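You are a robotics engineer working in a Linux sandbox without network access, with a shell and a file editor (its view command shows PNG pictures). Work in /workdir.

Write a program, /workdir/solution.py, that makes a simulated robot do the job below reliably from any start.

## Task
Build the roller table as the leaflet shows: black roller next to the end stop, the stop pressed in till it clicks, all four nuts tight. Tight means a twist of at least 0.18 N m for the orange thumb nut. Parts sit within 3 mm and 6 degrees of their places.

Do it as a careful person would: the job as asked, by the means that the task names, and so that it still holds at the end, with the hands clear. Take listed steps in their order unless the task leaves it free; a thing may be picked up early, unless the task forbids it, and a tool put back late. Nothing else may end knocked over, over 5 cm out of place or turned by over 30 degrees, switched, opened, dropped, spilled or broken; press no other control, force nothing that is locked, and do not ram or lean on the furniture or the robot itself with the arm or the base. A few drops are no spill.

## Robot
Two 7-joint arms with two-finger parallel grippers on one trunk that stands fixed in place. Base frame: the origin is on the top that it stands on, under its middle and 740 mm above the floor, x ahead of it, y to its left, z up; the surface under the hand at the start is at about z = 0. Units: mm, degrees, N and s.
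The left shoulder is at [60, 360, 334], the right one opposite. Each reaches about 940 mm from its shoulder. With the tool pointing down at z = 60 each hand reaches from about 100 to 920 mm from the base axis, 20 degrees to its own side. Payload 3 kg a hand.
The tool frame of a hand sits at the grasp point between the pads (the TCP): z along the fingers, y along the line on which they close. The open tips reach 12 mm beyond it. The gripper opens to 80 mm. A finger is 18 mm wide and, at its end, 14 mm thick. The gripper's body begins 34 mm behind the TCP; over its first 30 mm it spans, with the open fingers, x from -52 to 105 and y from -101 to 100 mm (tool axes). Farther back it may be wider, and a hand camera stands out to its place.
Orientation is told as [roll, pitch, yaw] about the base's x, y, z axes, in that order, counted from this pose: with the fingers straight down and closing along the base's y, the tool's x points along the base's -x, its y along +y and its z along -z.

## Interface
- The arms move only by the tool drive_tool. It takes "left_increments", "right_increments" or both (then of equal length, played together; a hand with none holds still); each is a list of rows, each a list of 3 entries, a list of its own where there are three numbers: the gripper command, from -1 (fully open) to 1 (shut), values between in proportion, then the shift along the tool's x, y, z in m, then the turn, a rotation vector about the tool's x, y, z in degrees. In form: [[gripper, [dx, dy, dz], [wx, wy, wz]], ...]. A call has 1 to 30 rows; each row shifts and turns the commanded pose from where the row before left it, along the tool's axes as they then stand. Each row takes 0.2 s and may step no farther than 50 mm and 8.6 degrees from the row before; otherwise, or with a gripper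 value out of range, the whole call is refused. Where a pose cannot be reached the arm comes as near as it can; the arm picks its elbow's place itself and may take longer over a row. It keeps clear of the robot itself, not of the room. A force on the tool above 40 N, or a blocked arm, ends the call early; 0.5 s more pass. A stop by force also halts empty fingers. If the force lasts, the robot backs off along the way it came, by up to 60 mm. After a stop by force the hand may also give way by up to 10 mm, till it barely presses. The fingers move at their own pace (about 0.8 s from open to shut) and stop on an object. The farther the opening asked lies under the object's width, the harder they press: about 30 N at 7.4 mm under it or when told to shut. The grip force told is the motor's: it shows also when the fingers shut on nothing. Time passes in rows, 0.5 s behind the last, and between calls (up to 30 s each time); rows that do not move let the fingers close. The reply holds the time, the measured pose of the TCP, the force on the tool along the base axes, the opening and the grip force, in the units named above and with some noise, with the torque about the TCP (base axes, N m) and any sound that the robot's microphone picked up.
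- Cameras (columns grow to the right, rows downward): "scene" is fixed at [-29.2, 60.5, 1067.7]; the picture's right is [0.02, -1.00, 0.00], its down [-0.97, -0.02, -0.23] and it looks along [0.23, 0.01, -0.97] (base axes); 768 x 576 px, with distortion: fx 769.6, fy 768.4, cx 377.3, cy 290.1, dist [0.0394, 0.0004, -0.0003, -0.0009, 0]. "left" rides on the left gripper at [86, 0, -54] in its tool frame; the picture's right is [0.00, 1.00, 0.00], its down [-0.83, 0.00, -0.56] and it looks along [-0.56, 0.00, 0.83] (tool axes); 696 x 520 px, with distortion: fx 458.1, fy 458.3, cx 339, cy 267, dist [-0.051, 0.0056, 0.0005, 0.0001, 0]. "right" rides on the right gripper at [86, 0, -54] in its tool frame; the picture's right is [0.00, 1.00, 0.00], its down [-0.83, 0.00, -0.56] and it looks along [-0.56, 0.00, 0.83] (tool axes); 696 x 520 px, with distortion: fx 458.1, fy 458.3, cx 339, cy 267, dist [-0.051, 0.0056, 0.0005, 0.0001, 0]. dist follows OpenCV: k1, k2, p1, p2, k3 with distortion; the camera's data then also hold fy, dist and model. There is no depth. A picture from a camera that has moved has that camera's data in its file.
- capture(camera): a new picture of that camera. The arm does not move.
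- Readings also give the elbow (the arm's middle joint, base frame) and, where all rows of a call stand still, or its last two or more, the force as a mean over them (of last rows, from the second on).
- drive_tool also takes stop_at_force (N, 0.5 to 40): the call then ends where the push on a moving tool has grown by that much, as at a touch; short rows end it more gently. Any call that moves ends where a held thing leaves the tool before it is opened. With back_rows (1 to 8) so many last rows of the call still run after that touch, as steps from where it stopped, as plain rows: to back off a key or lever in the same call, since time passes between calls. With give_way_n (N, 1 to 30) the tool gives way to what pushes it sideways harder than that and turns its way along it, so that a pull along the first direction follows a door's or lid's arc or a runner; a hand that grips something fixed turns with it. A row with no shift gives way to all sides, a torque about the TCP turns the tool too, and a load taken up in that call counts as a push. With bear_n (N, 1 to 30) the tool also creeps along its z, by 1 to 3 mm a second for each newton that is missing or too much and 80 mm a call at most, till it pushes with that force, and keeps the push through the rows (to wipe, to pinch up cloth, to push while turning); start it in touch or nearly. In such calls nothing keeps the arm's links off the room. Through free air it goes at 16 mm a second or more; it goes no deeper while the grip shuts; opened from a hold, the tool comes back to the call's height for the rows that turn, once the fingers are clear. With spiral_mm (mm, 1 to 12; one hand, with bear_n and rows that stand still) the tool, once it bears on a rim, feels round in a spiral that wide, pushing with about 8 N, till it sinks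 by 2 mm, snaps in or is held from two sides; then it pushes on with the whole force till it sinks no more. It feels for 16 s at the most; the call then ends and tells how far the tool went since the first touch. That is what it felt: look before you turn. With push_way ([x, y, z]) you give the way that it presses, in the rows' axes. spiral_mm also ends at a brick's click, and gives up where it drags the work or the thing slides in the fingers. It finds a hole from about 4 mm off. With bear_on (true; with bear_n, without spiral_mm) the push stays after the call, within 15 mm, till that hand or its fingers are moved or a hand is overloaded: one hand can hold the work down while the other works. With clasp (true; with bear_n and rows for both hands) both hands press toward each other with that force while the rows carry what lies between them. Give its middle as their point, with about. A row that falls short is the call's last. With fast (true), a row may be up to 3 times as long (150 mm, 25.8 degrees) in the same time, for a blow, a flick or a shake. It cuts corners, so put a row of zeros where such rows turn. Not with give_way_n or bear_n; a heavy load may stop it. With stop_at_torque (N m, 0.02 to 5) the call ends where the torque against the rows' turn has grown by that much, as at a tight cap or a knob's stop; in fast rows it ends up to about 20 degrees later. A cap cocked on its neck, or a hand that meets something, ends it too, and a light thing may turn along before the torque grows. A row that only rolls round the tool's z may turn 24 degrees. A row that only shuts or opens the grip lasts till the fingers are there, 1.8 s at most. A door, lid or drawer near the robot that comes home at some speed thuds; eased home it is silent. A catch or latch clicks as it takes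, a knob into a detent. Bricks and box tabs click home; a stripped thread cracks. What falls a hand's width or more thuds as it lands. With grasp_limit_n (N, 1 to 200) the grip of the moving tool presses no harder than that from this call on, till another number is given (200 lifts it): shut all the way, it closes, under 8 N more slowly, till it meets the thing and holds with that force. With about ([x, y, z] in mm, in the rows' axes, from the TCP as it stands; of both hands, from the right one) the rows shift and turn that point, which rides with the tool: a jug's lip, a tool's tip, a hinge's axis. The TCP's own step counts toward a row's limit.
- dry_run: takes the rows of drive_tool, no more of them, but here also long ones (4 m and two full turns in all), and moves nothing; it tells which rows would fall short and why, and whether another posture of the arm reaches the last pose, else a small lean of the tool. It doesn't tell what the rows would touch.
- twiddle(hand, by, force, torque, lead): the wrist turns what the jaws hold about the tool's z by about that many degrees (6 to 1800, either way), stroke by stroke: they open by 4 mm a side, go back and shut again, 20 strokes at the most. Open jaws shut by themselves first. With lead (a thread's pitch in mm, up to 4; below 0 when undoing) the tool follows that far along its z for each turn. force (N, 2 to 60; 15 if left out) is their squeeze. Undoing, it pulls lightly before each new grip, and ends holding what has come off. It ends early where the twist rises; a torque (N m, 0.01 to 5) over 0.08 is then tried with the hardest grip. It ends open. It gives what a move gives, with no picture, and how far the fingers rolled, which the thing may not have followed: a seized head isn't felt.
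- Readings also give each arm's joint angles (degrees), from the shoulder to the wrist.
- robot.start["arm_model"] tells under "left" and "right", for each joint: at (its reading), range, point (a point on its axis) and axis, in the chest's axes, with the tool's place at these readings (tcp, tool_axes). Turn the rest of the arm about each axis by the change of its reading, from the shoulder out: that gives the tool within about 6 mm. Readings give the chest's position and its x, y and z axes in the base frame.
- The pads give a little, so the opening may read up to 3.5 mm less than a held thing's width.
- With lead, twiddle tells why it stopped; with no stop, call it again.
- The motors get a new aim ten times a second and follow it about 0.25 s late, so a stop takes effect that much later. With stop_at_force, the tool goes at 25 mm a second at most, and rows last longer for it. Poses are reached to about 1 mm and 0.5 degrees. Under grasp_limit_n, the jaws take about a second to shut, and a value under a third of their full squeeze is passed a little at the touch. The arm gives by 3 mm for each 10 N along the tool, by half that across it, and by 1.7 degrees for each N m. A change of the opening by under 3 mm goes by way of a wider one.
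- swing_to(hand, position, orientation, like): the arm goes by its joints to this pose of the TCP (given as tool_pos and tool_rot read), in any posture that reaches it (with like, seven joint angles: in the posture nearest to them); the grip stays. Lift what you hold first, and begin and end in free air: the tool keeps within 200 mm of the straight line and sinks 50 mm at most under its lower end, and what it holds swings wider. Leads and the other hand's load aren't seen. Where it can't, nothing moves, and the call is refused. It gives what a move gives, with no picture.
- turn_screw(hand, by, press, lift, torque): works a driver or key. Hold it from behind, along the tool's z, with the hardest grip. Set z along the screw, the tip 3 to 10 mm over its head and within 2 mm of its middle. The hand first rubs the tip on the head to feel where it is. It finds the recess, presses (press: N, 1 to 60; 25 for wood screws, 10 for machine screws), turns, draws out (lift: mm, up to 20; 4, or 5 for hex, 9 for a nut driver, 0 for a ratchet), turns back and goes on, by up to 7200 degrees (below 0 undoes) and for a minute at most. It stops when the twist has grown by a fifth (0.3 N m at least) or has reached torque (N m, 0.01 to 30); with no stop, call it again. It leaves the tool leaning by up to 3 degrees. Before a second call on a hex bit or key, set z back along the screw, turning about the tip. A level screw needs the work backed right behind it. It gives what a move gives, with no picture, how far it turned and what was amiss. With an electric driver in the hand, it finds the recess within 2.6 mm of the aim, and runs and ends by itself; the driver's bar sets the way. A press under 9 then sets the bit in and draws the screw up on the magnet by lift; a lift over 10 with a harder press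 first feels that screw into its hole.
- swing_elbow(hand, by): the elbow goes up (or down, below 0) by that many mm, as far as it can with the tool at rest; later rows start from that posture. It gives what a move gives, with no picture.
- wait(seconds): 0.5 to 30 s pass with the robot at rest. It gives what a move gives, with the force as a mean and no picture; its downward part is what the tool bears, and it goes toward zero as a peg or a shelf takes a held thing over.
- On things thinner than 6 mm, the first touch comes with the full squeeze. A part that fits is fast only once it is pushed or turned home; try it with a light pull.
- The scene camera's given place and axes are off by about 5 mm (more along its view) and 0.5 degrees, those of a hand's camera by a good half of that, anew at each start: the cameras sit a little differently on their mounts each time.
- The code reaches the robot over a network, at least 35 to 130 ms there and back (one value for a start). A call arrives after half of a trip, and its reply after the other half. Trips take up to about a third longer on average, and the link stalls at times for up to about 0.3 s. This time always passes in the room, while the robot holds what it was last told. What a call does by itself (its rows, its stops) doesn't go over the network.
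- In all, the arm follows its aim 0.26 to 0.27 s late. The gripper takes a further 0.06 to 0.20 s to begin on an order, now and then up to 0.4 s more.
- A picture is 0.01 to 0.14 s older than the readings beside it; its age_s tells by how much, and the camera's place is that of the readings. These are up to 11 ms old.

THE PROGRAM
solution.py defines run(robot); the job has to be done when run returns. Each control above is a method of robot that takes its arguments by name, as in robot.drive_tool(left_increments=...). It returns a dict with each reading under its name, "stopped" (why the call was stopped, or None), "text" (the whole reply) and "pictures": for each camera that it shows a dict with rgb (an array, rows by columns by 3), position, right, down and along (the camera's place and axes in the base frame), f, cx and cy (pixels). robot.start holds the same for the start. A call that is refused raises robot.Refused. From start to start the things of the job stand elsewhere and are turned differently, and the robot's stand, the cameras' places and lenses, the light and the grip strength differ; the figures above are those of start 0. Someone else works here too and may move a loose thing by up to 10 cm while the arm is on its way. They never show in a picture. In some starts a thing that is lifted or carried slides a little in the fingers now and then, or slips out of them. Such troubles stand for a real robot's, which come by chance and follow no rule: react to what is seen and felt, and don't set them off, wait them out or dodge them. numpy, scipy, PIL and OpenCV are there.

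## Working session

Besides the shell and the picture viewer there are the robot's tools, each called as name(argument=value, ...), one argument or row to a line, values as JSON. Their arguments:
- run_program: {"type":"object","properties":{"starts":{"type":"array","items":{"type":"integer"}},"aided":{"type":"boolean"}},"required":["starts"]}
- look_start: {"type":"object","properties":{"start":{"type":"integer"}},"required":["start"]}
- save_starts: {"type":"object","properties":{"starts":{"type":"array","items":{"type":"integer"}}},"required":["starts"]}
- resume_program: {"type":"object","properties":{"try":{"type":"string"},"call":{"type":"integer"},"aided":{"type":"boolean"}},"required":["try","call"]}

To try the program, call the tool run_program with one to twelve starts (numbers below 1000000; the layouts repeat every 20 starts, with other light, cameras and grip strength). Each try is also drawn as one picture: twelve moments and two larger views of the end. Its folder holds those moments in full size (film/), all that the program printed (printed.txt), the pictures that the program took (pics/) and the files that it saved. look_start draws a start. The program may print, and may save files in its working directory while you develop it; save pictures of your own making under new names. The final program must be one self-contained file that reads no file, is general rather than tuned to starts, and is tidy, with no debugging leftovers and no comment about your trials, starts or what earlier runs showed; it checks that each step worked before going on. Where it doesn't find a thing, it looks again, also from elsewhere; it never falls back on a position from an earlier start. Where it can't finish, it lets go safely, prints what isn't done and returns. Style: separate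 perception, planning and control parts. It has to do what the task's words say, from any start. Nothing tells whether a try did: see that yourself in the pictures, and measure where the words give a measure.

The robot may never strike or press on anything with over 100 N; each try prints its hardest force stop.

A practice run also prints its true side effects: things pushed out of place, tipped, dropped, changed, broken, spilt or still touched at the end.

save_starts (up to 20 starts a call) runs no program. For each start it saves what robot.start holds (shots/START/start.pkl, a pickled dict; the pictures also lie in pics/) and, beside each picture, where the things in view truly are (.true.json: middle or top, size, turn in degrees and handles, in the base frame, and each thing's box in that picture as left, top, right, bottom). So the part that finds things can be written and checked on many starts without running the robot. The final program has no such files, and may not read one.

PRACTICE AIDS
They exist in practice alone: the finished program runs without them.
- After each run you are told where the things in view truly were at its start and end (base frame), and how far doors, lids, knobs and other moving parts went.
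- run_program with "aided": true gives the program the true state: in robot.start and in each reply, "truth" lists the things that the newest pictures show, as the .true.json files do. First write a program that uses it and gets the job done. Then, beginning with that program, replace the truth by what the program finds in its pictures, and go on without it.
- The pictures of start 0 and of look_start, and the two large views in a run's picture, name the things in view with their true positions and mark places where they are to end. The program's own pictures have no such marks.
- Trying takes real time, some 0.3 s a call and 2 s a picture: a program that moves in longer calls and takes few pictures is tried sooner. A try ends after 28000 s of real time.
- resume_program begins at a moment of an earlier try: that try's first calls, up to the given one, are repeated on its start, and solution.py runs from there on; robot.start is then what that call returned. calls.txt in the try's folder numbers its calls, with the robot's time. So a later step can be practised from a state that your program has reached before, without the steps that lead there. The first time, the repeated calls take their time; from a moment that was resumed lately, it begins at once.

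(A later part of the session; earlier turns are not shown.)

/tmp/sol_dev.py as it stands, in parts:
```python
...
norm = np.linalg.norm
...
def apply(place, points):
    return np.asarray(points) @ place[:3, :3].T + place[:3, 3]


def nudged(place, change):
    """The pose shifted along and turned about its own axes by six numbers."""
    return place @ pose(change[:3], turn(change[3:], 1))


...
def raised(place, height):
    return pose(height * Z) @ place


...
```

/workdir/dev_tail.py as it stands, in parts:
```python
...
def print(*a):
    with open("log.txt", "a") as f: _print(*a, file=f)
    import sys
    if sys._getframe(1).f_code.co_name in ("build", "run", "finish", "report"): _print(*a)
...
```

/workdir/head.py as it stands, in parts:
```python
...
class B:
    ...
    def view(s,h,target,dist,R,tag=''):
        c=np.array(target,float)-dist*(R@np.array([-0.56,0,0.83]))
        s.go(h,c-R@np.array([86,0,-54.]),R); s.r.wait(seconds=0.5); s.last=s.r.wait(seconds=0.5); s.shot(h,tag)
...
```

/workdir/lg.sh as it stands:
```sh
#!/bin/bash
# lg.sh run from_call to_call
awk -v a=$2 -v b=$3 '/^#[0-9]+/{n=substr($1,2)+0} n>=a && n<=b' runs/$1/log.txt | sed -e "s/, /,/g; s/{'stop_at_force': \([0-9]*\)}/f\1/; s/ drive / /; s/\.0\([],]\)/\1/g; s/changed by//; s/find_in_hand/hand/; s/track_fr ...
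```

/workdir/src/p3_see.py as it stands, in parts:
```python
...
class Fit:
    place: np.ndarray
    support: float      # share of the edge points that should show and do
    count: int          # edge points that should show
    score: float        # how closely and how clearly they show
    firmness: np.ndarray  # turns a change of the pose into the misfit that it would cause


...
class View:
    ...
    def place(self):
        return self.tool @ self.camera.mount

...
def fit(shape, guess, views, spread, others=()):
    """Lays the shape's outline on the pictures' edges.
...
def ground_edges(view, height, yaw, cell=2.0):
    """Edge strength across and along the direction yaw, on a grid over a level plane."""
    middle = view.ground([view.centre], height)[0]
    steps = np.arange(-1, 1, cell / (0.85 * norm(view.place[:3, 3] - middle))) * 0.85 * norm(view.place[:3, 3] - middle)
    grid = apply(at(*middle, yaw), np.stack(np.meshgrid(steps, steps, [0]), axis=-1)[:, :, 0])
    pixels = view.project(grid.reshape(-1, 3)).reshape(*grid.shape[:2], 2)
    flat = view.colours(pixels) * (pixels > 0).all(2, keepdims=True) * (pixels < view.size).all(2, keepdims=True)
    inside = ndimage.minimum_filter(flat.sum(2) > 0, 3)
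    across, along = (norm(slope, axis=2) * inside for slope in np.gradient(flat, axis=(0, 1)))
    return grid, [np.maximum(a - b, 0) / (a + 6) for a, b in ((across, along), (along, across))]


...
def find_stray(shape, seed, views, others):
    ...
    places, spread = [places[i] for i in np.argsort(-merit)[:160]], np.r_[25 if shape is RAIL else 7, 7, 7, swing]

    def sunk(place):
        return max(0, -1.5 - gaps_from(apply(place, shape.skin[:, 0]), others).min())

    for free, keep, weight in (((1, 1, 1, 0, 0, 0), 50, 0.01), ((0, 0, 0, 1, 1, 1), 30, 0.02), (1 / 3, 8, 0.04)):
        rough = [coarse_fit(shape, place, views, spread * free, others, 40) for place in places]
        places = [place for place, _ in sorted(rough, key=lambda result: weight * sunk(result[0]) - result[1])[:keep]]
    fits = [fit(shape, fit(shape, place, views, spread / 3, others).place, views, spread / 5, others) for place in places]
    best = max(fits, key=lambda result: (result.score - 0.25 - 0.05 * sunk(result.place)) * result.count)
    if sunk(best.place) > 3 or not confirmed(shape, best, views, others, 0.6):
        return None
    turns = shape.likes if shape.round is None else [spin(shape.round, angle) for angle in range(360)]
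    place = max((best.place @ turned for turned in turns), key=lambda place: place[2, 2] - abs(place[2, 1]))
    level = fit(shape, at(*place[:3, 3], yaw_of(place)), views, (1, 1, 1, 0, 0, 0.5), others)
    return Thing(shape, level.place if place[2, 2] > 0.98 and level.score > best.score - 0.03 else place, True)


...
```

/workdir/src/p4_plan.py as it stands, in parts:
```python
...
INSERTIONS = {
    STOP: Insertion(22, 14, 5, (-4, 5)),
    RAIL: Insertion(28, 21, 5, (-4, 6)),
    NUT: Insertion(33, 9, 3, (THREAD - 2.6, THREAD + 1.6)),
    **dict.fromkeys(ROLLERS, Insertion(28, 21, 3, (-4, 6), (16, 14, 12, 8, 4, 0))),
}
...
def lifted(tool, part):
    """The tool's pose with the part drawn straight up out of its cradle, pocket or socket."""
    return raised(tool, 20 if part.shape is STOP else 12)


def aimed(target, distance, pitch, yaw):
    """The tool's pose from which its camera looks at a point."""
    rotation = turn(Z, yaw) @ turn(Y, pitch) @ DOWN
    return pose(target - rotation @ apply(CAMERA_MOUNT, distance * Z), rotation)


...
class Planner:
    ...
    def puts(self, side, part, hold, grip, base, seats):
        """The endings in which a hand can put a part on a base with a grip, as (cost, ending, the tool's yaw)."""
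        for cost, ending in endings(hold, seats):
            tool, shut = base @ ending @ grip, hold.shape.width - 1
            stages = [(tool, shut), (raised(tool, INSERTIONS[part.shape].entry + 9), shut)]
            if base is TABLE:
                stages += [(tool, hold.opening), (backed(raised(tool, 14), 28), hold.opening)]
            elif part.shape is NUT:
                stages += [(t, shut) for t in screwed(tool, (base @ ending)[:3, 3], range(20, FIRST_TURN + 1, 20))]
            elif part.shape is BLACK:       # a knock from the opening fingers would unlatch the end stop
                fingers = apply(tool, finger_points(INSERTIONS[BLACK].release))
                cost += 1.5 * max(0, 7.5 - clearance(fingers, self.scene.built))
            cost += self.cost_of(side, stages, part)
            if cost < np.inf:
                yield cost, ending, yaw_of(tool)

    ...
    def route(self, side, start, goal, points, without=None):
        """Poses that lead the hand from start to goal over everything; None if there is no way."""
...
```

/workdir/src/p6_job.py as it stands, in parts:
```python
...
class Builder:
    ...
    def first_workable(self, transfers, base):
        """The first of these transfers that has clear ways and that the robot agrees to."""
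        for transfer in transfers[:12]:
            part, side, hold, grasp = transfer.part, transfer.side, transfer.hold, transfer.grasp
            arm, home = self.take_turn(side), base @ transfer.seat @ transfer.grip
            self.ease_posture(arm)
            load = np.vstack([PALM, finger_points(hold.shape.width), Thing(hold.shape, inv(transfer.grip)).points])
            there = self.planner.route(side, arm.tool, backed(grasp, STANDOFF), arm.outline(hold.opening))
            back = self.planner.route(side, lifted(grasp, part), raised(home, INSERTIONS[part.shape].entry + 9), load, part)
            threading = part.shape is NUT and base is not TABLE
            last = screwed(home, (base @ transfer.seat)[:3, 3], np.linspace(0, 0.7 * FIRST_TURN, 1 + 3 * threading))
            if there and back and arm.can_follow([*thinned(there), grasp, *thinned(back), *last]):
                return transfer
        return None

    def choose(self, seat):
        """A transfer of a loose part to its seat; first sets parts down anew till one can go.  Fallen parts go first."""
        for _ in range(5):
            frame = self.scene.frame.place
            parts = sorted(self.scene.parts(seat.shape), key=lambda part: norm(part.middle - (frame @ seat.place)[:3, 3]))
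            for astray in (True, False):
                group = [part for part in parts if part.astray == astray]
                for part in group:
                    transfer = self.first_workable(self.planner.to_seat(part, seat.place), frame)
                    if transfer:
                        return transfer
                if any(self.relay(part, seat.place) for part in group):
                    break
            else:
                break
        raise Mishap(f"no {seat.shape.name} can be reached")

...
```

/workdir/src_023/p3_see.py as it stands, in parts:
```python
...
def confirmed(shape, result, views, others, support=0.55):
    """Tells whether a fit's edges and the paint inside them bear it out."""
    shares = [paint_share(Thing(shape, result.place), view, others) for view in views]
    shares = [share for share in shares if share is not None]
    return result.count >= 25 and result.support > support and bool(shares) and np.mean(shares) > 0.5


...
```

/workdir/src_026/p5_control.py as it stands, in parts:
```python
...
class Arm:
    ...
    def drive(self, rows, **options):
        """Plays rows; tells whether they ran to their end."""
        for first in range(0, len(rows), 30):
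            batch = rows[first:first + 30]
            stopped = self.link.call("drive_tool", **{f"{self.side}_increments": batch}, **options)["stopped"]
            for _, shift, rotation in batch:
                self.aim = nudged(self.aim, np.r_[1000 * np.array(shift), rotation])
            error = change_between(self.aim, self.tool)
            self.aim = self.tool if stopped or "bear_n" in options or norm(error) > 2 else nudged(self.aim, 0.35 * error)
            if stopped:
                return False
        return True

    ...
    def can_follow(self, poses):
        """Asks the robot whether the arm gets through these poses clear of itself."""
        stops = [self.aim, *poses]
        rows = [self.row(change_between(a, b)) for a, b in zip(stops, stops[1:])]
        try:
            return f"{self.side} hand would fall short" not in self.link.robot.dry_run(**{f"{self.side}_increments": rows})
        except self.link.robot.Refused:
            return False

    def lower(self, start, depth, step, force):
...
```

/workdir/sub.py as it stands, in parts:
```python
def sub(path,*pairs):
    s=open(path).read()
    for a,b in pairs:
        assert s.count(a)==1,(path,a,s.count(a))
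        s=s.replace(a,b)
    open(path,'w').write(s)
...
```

run_program(
  starts=[13,9],
  aided=true,
)

```text
start 13: the program ran to its end; ended at 413 s after 167 calls; force stops 0; side effects: none; picture: runs/031_start13/film.png
truly, at the start (base frame, mm): roller table frame middle [296.0, 140.0, 36.0], turned -87.0 degrees; silver roller middle [263.0, 540.0, 21.0], turned -90.0 degrees; silver roller middle [263.0, 476.0, 21.0], turned -90.0 degrees; silver roller middle [263.0, 412.0, 21.0], turned -90.0 degrees; silver roller middle [263.0, 348.0, 21.0], turned -90.0 degrees; silver roller middle [230.0, -76.0, 21.0], turned -90.0 degrees; black brake roller middle [230.0, -136.0, 21.0], turned -90.0 degrees; purple guide rail middle [329.0, 444.0, 14.0], turned -90.0 degrees; purple guide rail middle [329.0, -176.0, 14.0], turned -90.0 degrees; orange thumb nut middle [205.0, -231.0, 16.0], turned -90.0 degrees; orange thumb nut middle [205.0, -286.0, 16.0], turned -90.0 degrees; orange thumb nut middle [261.0, -231.0, 16.0], turned -90.0 degrees; orange thumb nut middle [261.0, -286.0, 16.0], turned -90.0 degrees; pink end stop middle [233.0, -182.0, 33.0], turned -90.0 degrees; leaflet middle [541.0, 139.0, 133.0], turned -91.0 degrees; left parts board of the roller table middle [263.0, 444.0, 8.0], turned -90.0 degrees
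truly, at the end (base frame, mm): roller table frame middle [295.0, 140.0, 36.0], turned -87.0 degrees; silver roller middle [263.0, 540.0, 21.0], turned -90.0 degrees; silver roller middle [263.0, 476.0, 21.0], turned -90.0 degrees; silver roller middle [263.0, 412.0, 21.0], turned -90.0 degrees; silver roller middle [263.0, 348.0, 21.0], turned -90.0 degrees; silver roller middle [230.0, -76.0, 21.0], turned -90.0 degrees; black brake roller middle [230.0, -136.0, 21.0], turned -90.0 degrees; purple guide rail middle [329.0, 444.0, 14.0], turned -90.0 degrees; purple guide rail middle [329.0, -176.0, 14.0], turned -90.0 degrees; orange thumb nut middle [205.0, -231.0, 16.0], turned -90.0 degrees; orange thumb nut middle [205.0, -286.0, 16.0], turned -90.0 degrees; orange thumb nut middle [261.0, -231.0, 16.0], turned -90.0 degrees; orange thumb nut middle [261.0, -286.0, 16.0], turned -90.0 degrees; pink end stop middle [302.0, 12.0, 55.0], turned 93.0 degrees; left parts board of the roller table middle [263.0, 444.0, 8.0], turned -90.0 degrees; green cloth middle [458.0, -706.0, 15.0]
CLICK False [([302.0, 13.0, 55.0], 93.0, 179)]
CLICK False [([303.0, 13.0, 55.0], 93.0, 179)]
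end stop: the end stop does not click this way up
CLICK True [([302.0, 12.0, 55.0], 93.0, 0)]
end

start 9: the program ran to its end; ended at 419 s after 172 calls; force stops 0; side effects: none; picture: runs/031_start9/film.png
truly, at the start (base frame, mm): roller table frame middle [272.0, 133.0, 36.0], turned -79.0 degrees; silver roller middle [300.0, 553.0, 21.0], turned -93.0 degrees; silver roller middle [297.0, 489.0, 21.0], turned -93.0 degrees; silver roller middle [294.0, 425.0, 21.0], turned -93.0 degrees; silver roller middle [291.0, 361.0, 21.0], turned -93.0 degrees; silver roller middle [230.0, -76.0, 21.0], turned -90.0 degrees; black brake roller middle [230.0, -136.0, 21.0], turned -90.0 degrees; purple guide rail middle [361.0, 454.0, 14.0], turned -93.0 degrees; purple guide rail middle [329.0, -176.0, 14.0], turned -90.0 degrees; orange thumb nut middle [205.0, -231.0, 16.0], turned -90.0 degrees; orange thumb nut middle [205.0, -286.0, 16.0], turned -90.0 degrees; orange thumb nut middle [261.0, -231.0, 16.0], turned -90.0 degrees; orange thumb nut middle [261.0, -286.0, 16.0], turned -90.0 degrees; pink end stop middle [233.0, -182.0, 33.0], turned -90.0 degrees; leaflet middle [508.0, 17.0, 133.0], turned -98.0 degrees; left parts board of the roller table middle [295.0, 457.0, 8.0], turned -93.0 degrees
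truly, at the end (base frame, mm): roller table frame middle [271.0, 133.0, 36.0], turned -79.0 degrees; silver roller middle [300.0, 553.0, 21.0], turned -93.0 degrees; silver roller middle [297.0, 489.0, 21.0], turned -93.0 degrees; silver roller middle [294.0, 425.0, 21.0], turned -93.0 degrees; silver roller middle [291.0, 361.0, 21.0], turned -93.0 degrees; silver roller middle [230.0, -77.0, 21.0], turned -90.0 degrees; black brake roller middle [230.0, -137.0, 21.0], turned -90.0 degrees; purple guide rail middle [361.0, 454.0, 14.0], turned -93.0 degrees; purple guide rail middle [329.0, -177.0, 14.0], turned -90.0 degrees; orange thumb nut middle [205.0, -232.0, 16.0], turned -90.0 degrees; orange thumb nut middle [205.0, -287.0, 16.0], turned -90.0 degrees; orange thumb nut middle [261.0, -232.0, 16.0], turned -90.0 degrees; orange thumb nut middle [261.0, -287.0, 16.0], turned -90.0 degrees; pink end stop middle [295.0, 7.0, 55.0], turned 101.0 degrees; left parts board of the roller table middle [295.0, 457.0, 8.0], turned -93.0 degrees; green cloth middle [458.0, -706.0, 15.0]
end stop: the right hand has no clear way
CLICK False [([295.0, 6.0, 55.0], 101.0, 179)]
CLICK False [([296.0, 6.0, 55.0], 101.0, 178)]
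end stop: the end stop does not click this way up
CLICK True [([295.0, 7.0, 55.0], 101.0, 0)]
end
```

```bash
cd /workdir; grep -n "leant\|reach,\|blocked" runs/031*/log.txt | cut -c1-200; n=$(grep -B30 "no clear way" runs/031_start9/log.txt | grep -o "^#[0-9]*" | tail -1 | tr -d '#'); ./lg.sh 031_start9 $((n-18)) $((n+4)) 200 | grep -v "^   fit refit \(sil\|bla\|nut\|rail\)\|look$\|scene\|plan None 0"; awk 'length>120{print FILENAME": "FNR": "length}' src/*.py
```

```text
#33 62.8 r14  [280.3,116.3,147.4] [-0.4,15.1,44.9] F [0.6,-0.7,0.1] T -0.04 gap 80.0 q [23,121,22]  
#35 65.3 r9  [326.4,38.4,156.4] [0.5,34.2,0.1] F [-0.1,1,0.3] T 0.01 gap 80.0 q [18,125,34]  
== build_in end stop
== relay
#37 dry every row is in reach
   plan (0,'right',21.5,[233,-182,33],[-13.4,0,17],[0,-40,0],[432,370,23],90,(12,2),[0,-40,-179]) 2
#38 96.0 r30  [276.1,-180.2,87.6] [0.2,-40.2,-179.4] F [-1.1,0.1,0.3] T -0.01 gap 21.7 q [24,154,-166]  
   fit refit end stop [-0.32,0.37,-0.42,-0,-0,0] 0.77 74
#40 99.3 r13 f6 [247.8,-183.1,50.3] [0,-40,-179] F [-0.1,-0.2,0.2] T -0.03 gap 21.7 q [25,157,-166]  
#41 100.3 r1  [247.8,-183,50.2] [0,-40,-179] F [-0.2,1.2,-0.2] T -0.02 gap 11.5 q [25,157,-166]  
#42 101.9 r5  [246.9,-182.5,70.3] [0,-40,-179] F [-0.5,0.3,-0.5] T 0.0 gap 11.5 q [26,158,-167]  
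== put_down
#43 108.7 r30  [416.4,369.3,89.8] [-0.1,50.2,177.3] F [-0.2,-0.4,0] T 0.01 gap 11.5 q [17,58,-68]  
#44 109.7 r2  [416.2,368,65.1] [0.1,50.1,177.4] F [-0.5,-0.8,-1.2] T -0.01 gap 11.5 q [16,56,-67]  
#45 110.7 r2  [416.1,370.4,62.1] [0,50.1,177.4] F [0.5,-0.3,-0.1] T 0.02 gap 11.5 q [16,54,-68]  
   fit hand end stop [1.48,0.03,0.04,0,-0.28,-0.01] 0.85 32
#47 111.9 r2  [416.6,370.3,44.2] [0,50.1,176.9] F [-1,-0.2,0] T -0.01 gap 11.5 q [16,51,-68]  
#48 114.4 r14 f3 [413.7,375.2,37.9] [0,50.1,177.4] F [-0.6,0.6,0.2] T 0.01 gap 11.5 q [16,48,-68] row 10: touch 
#49 115.5 r1  [413.8,375.1,37.8] [0,50.1,177.4] F [-0.1,-0.5,0.4] T -0.02 gap 21.9 q [16,48,-68]  
#50 117.7 r8  [391.2,376.3,70.6] [0,50.1,177.4] F [0.9,-0.5,0.3] T 0.0 gap 21.9 q [16,56,-67]  
== relay
#51 125.3 r6  [391.1,375.2,130.4] [0,50.1,177.4] F [0,-0.7,0.2] T 0.0 gap 21.9 q [17,61,-69]  
end stop: the right hand has no clear way
== recover
#52 132.7 r30  [364.1,141.9,311.6] [1.3,27.4,14.2] F [-0.2,0.1,0.1] T 0.01 gap 79.9 q [25,93,40]  
#53 134.5 r5  [349.3,130.1,340.1] [-0.2,33.8,0] F [-0.1,0,0] T 0.04 gap 79.9 q [24,96,50]  
   fit frame [0.03,0.56,-0,0,0,0.01] 0.84 556
== build_in end stop
== relay
#55 144.8 r23  [380.8,-542.4,337] [0.2,34.2,-0.2] F [0.1,-0.4,-0.2] T 0.0 gap 79.9 q [-11,128,-18]  
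src/p3_see.py: 332: 122
src/p3_see.py: 418: 122
src/p5_control.py: 99: 121
src/p5_control.py: 120: 123
src/p6_job.py: 147: 124
src/p6_job.py: 155: 121
src/p6_job.py: 158: 122
```

```bash
cd /workdir; sed -n 300,335p src/p3_see.py; python - <<'E'
import re,glob
s=''.join(open(f).read() for f in sorted(glob.glob('src/p*.py')))
names=set(re.findall(r'^\s*(?:def|class) (\w+)',s,re.M))|set(re.findall(r'\b([A-Z][A-Z_]{2,})\b',s))|set(re.findall(r'self\.(\w+)',s))
print([n for n in names if len(re.findall(r'\b'+n+r'\b',s))<2])
E
grep -n '"wood"' src/*.py
```

```text
    return grid, [np.maximum(a - b, 0) / (a + 6) for a, b in ((across, along), (along, across))]


def strongest(scores, grid, yaw, apart):
    """The local peaks of a score over a ground grid, as (score, pose)."""
    peaks = np.argwhere((scores == ndimage.maximum_filter(scores, apart)) & (scores > 0.2))
    return [(scores[i, j], at(*grid[i, j, :2], 0, yaw)) for i, j in peaks]


def distinct(seeds, apart, most):
    """The best-scoring poses that lie well apart."""
    kept = []
    for _, place in sorted(seeds, key=lambda seed: -seed[0]):
        if len(kept) < most and all(norm(place[:3, 3] - other[:3, 3]) > apart for other in kept):
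            kept.append(place)
    return kept


def roller_seeds(view, height):
    """Places where two edges run side by side, a roller's width apart, between two ends."""
    seeds = []
    for yaw in range(0, 180, 9):
        grid, (across, along) = ground_edges(view, height, yaw)
        sides = ndimage.uniform_filter1d(ndimage.maximum_filter1d(across, 3, axis=0), 29, axis=1)
        ends = ndimage.uniform_filter1d(ndimage.maximum_filter1d(along, 3, axis=1), 11, axis=0)
        sides = np.minimum(np.roll(sides, 7, axis=0), np.roll(sides, -7, axis=0))
        ends = np.minimum(np.roll(ends, 17, axis=1), np.roll(ends, -17, axis=1))
        seeds += strongest(np.sqrt(np.maximum(sides * ends, 0)), grid, yaw, 9)
    return distinct(seeds, 14, 40)


def confirmed(shape, result, views, others, support=0.55):
    """Tells whether a fit's edges and the paint inside them bear it out; within clear edges, glare may pale the paint."""
    vivid = 0.35 if result.support > 0.65 else 1.0
    shares = [paint_share(Thing(shape, result.place), view, others, vivid) for view in views]
    shares = [share for share in shares if share is not None]
['MORPH_OPEN', 'INTER_CUBIC', 'BORDER_REPLICATE', 'CC_STAT_AREA']
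src/p3_see.py:16:    "wood": (-58, 28, 0.17, 0.8),
```

```bash
cd /workdir; cat > v.py <<'E'
from sub import sub
sub('src/p3_see.py',
("""    "wood": (-58, 28, 0.17, 0.8),
""",""),
("""    \"\"\"Tells whether a fit's edges and the paint inside them bear it out; within clear edges, glare may pale the paint.\"\"\"
    vivid = 0.35 if result.support > 0.65 else 1.0
""","""    \"\"\"Tells whether a fit's edges and the paint inside them bear it out.\"\"\"
    vivid = 0.35 if result.support > 0.65 else 1.0      # within clear edges, glare may pale the paint
"""),
("""    fits = [fit(shape, fit(shape, place, views, spread / 3, others).place, views, spread / 5, others) for place in places]
""","""    places = [fit(shape, place, views, spread / 3, others).place for place in places]
    fits = [fit(shape, place, views, spread / 5, others) for place in places]
"""),
("""    steps = np.arange(-1, 1, cell / (0.85 * norm(view.place[:3, 3] - middle))) * 0.85 * norm(view.place[:3, 3] - middle)
""","""    half = 0.85 * norm(view.place[:3, 3] - middle)
    steps = np.arange(-half, half, cell)
"""),
("""    firmness: np.ndarray  # turns a change of the pose into the misfit that it would cause""",
 """    firmness: np.ndarray    # turns a change of the pose into the misfit that it would cause"""))
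sub('src/p5_control.py',
("""            self.aim = self.tool if stopped or "bear_n" in options or norm(error) > 2 else nudged(self.aim, 0.35 * error)
""","""            on_course = not stopped and "bear_n" not in options and norm(error) <= 2
            self.aim = nudged(self.aim, 0.35 * error) if on_course else self.tool
"""),
("""            return f"{self.side} hand would fall short" not in self.link.robot.dry_run(**{f"{self.side}_increments": rows})
        except self.link.robot.Refused:
            return False
""","""            verdict = self.link.robot.dry_run(**{f"{self.side}_increments": rows})
        except self.link.robot.Refused:
            return False
        return "fall short" not in verdict["text"]
"""))
sub('src/p6_job.py',
("""            back = self.planner.route(side, lifted(grasp, part), raised(home, INSERTIONS[part.shape].entry + 9), load, part)
""","""            back = self.planner.route(side, lifted(grasp, part), hovering(home, part.shape), load, part)
"""),
("""        \"\"\"A transfer of a loose part to its seat; first sets parts down anew till one can go.  Fallen parts go first.\"\"\"
""","""        \"\"\"A transfer of a loose part, a fallen one first, to its seat; sets parts down anew till one can go.\"\"\"
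"""),
("""            parts = sorted(self.scene.parts(seat.shape), key=lambda part: norm(part.middle - (frame @ seat.place)[:3, 3]))
""","""            goal = apply(frame, seat.place[:3, 3])
            parts = sorted(self.scene.parts(seat.shape), key=lambda part: norm(part.middle - goal))
"""))
sub('src/p4_plan.py',
("(raised(tool, INSERTIONS[part.shape].entry + 9), shut)","(hovering(tool, part.shape), shut)"),
("""def aimed(target""","""def hovering(tool, shape):
    \"\"\"The tool's pose from which a part goes straight down into its seat.\"\"\"
    return raised(tool, INSERTIONS[shape].entry + 9)


def aimed(target"""))
E
grep -h "dry" runs/02*/log.txt | grep -v "every row is in reach" | cut -c1-220 | sed 's/^#[0-9]* //' | sort | uniq -c | sort -rn | head -5; grep -n "dry" dev_tail.py
```

```text
     25 dry right hand would fall short: row 14, 15, 16, 17, 18, 19, 20, 21, 22, 23, 24 (row 14: the arm would meet the robot's body; short by 0.0 mm and 16.0 degrees; no clear posture reaches the last pose from 
     20 dry right hand would fall short: row 23, 24 (row 23: the arm would meet the robot's body; short by 0.0 mm and 15.0 degrees; no clear posture reaches the last pose from here; it does with the tool turned b
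     20 dry right hand would fall short: row 17, 18, 19, 20, 21, 22, 23, 24 (row 17: the arm would meet the robot's body; short by 0.0 mm and 8.0 degrees; no clear posture reaches the last pose from here; it does
     20 dry right hand would fall short: row 17, 18, 19, 20, 21, 22, 23, 24 (row 17: the arm would meet the robot's body; short by 0.0 mm and 4.0 degrees; no clear posture reaches the last pose from here; it does
     20 dry right hand would fall short: row 15, 16, 17, 18, 19, 20, 21, 22, 23, 24 (row 15: the arm would meet the robot's body; short by 0.0 mm and 8.0 degrees; another posture of the arm reaches the last pose)
21:            if name == 'dry_run': print(f'#{_N[0]} dry', l['text'][:200]); return l
```

```bash
cd /workdir; ls; echo; cat v.py; echo; grep -n "can_follow" -A14 src/p5_control.py | head -80; cat mkdev.sh
```

```text
cal.pkl
camu.py
dev_tail.py
dv.py
e1.py
e2.py
e3.py
ef.py
exp_fine.py
exp_head.py
geo.py
head.py
kin.py
lf.py
lg.sh
mk.sh
mkdev.sh
mont.py
nuts.py
pics
pr.sh
rect.py
runs
shots
sm.py
sm2.py
sm3.py
solution.py
src
src_014
src_020
src_021
src_023
src_026
start0
stray_dev.py
strays.py
sub.py
sus2.py
sus3.py
sus_dev.py
t1.py
t2.py
t3.py
t4.py
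t5.py
tall.py
tflip.py
tplan.py
tstray.py
v.py
why.py
x1.py
x2.py
x3.py
x4.py
x5.py
x6.py
x7.py
x8.py
x9.py

from sub import sub
sub('src/p3_see.py',
("""    "wood": (-58, 28, 0.17, 0.8),
""",""),
("""    \"\"\"Tells whether a fit's edges and the paint inside them bear it out; within clear edges, glare may pale the paint.\"\"\"
    vivid = 0.35 if result.support > 0.65 else 1.0
""","""    \"\"\"Tells whether a fit's edges and the paint inside them bear it out.\"\"\"
    vivid = 0.35 if result.support > 0.65 else 1.0      # within clear edges, glare may pale the paint
"""),
("""    fits = [fit(shape, fit(shape, place, views, spread / 3, others).place, views, spread / 5, others) for place in places]
""","""    places = [fit(shape, place, views, spread / 3, others).place for place in places]
    fits = [fit(shape, place, views, spread / 5, others) for place in places]
"""),
("""    steps = np.arange(-1, 1, cell / (0.85 * norm(view.place[:3, 3] - middle))) * 0.85 * norm(view.place[:3, 3] - middle)
""","""    half = 0.85 * norm(view.place[:3, 3] - middle)
    steps = np.arange(-half, half, cell)
"""),
("""    firmness: np.ndarray  # turns a change of the pose into the misfit that it would cause""",
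 """    firmness: np.ndarray    # turns a change of the pose into the misfit that it would cause"""))
sub('src/p5_control.py',
("""            self.aim = self.tool if stopped or "bear_n" in options or norm(error) > 2 else nudged(self.aim, 0.35 * error)
""","""            on_course = not stopped and "bear_n" not in options and norm(error) <= 2
            self.aim = nudged(self.aim, 0.35 * error) if on_course else self.tool
"""),
("""            return f"{self.side} hand would fall short" not in self.link.robot.dry_run(**{f"{self.side}_increments": rows})
        except self.link.robot.Refused:
            return False
""","""            verdict = self.link.robot.dry_run(**{f"{self.side}_increments": rows})
        except self.link.robot.Refused:
            return False
        return "fall short" not in verdict["text"]
"""))
sub('src/p6_job.py',
("""            back = self.planner.route(side, lifted(grasp, part), raised(home, INSERTIONS[part.shape].entry + 9), load, part)
""","""            back = self.planner.route(side, lifted(grasp, part), hovering(home, part.shape), load, part)
"""),
("""        \"\"\"A transfer of a loose part to its seat; first sets parts down anew till one can go.  Fallen parts go first.\"\"\"
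""","""        \"\"\"A transfer of a loose part, a fallen one first, to its seat; sets parts down anew till one can go.\"\"\"
"""),
("""            parts = sorted(self.scene.parts(seat.shape), key=lambda part: norm(part.middle - (frame @ seat.place)[:3, 3]))
""","""            goal = apply(frame, seat.place[:3, 3])
            parts = sorted(self.scene.parts(seat.shape), key=lambda part: norm(part.middle - goal))
"""))
sub('src/p4_plan.py',
("(raised(tool, INSERTIONS[part.shape].entry + 9), shut)","(hovering(tool, part.shape), shut)"),
("""def aimed(target""","""def hovering(tool, shape):
    \"\"\"The tool's pose from which a part goes straight down into its seat.\"\"\"
    return raised(tool, INSERTIONS[shape].entry + 9)


def aimed(target"""))

115:    def can_follow(self, poses):
116-        """Asks the robot whether the arm gets through these poses clear of itself."""
117-        stops = [self.aim, *poses]
118-        rows = [self.row(change_between(a, b)) for a, b in zip(stops, stops[1:])]
119-        try:
120-            return f"{self.side} hand would fall short" not in self.link.robot.dry_run(**{f"{self.side}_increments": rows})
121-        except self.link.robot.Refused:
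122-            return False
123-
124-    def lower(self, start, depth, step, force):
125-        """Goes straight down from a pose close by till it is pushed back; tells whether that happened."""
126-        return not self.drive(self.rows_through([start, raised(start, -depth)], step), stop_at_force=force)
127-
128-    def bear(self, force, rows=None, **options):
129-        """Pushes straight down with a force, standing still or through some rows."""
#!/bin/bash
cat src/p*.py dev_tail.py $1 > solution.py; python -m pyflakes solution.py 2>/dev/null | head; python -c "import solution"
```

```bash
cd /workdir; cat dev_tail.py; grep -h -i "dry_run" -A2 runs/02[46]*/log.txt | cut -c1-400 | head -30; ls runs | tail -20; wc -l src/*.py
```

```text
# ---- development log (not part of the final program)
import pickle as _pk, time as _tm
np.set_printoptions(precision=2, suppress=True, linewidth=200)
_N = [0]; _META = []; _B = []; _print = print
def print(*a):
    with open("log.txt", "a") as f: _print(*a, file=f)
    import sys
    if sys._getframe(1).f_code.co_name in ("build", "run", "finish", "report"): _print(*a)
def _r(a, n=1): return np.round(np.asarray(a, float), n).tolist()
class _Spy:
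    def __init__(s, robot): s._r = robot; s.start = robot.start; s.Refused = robot.Refused
    def __getattr__(s, name):
        f = getattr(s._r, name)
        def g(**kw):
            _N[0] += 1
            try: l = f(**kw)
            except s.Refused as e: print(f'#{_N[0]} {name} REFUSED', e); raise
            if name == 'capture': s.truth = l.get('truth'); return l
            if name == 'dry_run': print(f'#{_N[0]} dry', l['text'][:200]); return l
            h = kw.get('hand') or ('left' if 'left_increments' in kw else 'right' if 'right_increments' in kw else s.h); s.h = h
            extra = [x for x in l['text'].split('\n') if not x.startswith(('left_', 'right_', 'chest', 'clock', 'head pan', 'left joints', 'right joints', 'stops so far', 'stopped in')) and 'joints allow' not in x]
            opt = {k: v for k, v in kw.items() if not k.endswith('increments') and k not in ('hand', 'position', 'orientation', 'like', 'push_way', 'seconds')}
            print(f"#{_N[0]} {l['clock']} {name[:5]} {h[0]}{len(kw.get(h + '_increments', []))}", opt or '', l[h + '_tool_pos'], l[h + '_tool_rot'], 'F', l[h + '_ft_force'], 'T', l[h + '_ft_torque'][2],
                  'gap', l[h + '_finger_gap'], 'q', _r(np.array(l[h + '_joint angles'])[[2, 3, 6]], 0), (l['stopped'] or '').replace('stopped in ', '').replace(' hand', '').replace('the force on the tool changed by as much as was asked', 'touch').split(';')[0][:90], extra or '')
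            return l
        return g
_look = Arm.look
def _look2(self):
    v = _look(self); sc = _B[0].scene
    _META.append(dict(n=_N[0], side=self.side, tool=v.tool, gap=self.gap, mount=self.camera.mount, grey=self.camera.grey, truth=getattr(self.link.robot, 'truth', None),
                      load=self.load and (self.load.shape.name, self.load.place), things=[(t.shape.name, t.place) for t in sc.things()], built=len(sc.built)))
    _pk.dump(_META, open('meta.pkl', 'wb')); print(f'#{_N[0]} look'); return v
Arm.look = _look2
_fit = fit
def fit(shape, guess, views, spread, others=()):
    import sys
    r = _fit(shape, guess, views, spread, others); who = sys._getframe(1).f_code.co_name
    if who in ('track_frame', 'refit', 'check_seat'): print('   fit', who, shape.name, _r(change_between(guess, r.place), 2), round(r.support, 2), r.count)
    return r
_fih = find_in_hand
def find_in_hand(view, load):
    p = _fih(view, load); r = _fit(load.shape, view.tool @ p, [view], (.1, .1, .1, 0, .1, 0))
    print('   fit find_in_hand', load.shape.name, _r(change_between(load.place, p), 2), round(r.score, 2), r.count); return p
_fs = find_stray
def find_stray(shape, seed, *a):
    p = _fs(shape, seed, *a); print('   stray', shape.name, _r(seed[:3, 3], 0), '->', p and (_r(p.middle), _r(p.place[2, :3], 2), round(yaw_of(p.place))), len(a[0])); return p
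def _wrap(cls, name, after=None):
    f = getattr(cls, name)
    def g(self, *a, **k):
        if after is None: print('==', name, *[x.shape.name for x in a if isinstance(x, Seat)])
        r = f(self, *a, **k)
        if after: after(self, r, *a)
        return r
    setattr(cls, name, g)
for _n in ('build_in', 'recover', 'relay', 'tighten', 'insert', 'put_down', 'press_in', 'inspect', 'topple'): _wrap(Builder, _n)
def _scene(b, *a): print('   scene', *[t.shape.name[:3] + ':%d,%d,%d/%d' % (*np.rint(t.middle), round(yaw_of(t.place))) for t in b.scene.things()[3:] if t not in b.scene.built], [_r(change_between(CAMERA_MOUNT, a.camera.mount), 2) for a in b.arms.values()])
_wrap(Builder, 'survey', _scene); _wrap(Builder, 'search', _scene)
_wrap(Builder, 'first_workable', lambda b, t, ts, *a: print('   plan', t and (ts.index(t), t.side, round(float(t.cost), 1), _r(t.part.middle, 0), _r(t.grip[:3, 3]), _r(Rotation.from_matrix(t.grip[:3, :3] @ DOWN).as_euler('xyz', degrees=True), 0), _r(t.seat[:3, 3], 0), round(np.degrees(np.arccos(min(1, t.seat[2, 2])))), (t.hold.shape.width, t.hold.tips), _r(Rotation.from_matrix(t.grasp[:3, :3] @ DOWN).as_euler('xyz', degrees=True), 0)), len(ts)))
_wrap(Builder, 'height_over', lambda b, r, *a: print('   height', round(r, 2)))
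_wrap(Builder, 'straddle', lambda b, r, *a: print('   straddle', r[0].side, r[2]))
_init = Builder.__init__
def _init2(self, robot): _init(self, _Spy(robot)); _B.append(self)
Builder.__init__ = _init2
024_start22
024_start23
024_start24
025_start22
026_start25
026_start26
026_start42
026_start43
027_start0
027_start1
027_start8
028_start0
028_start1
028_start8
029_start0
029_start8
030_start1
030_start8
031_start13
031_start9
   92 src/p1_base.py
  259 src/p2_shapes.py
  592 src/p3_see.py
  432 src/p4_plan.py
  145 src/p5_control.py
  435 src/p6_job.py
 1955 total
```

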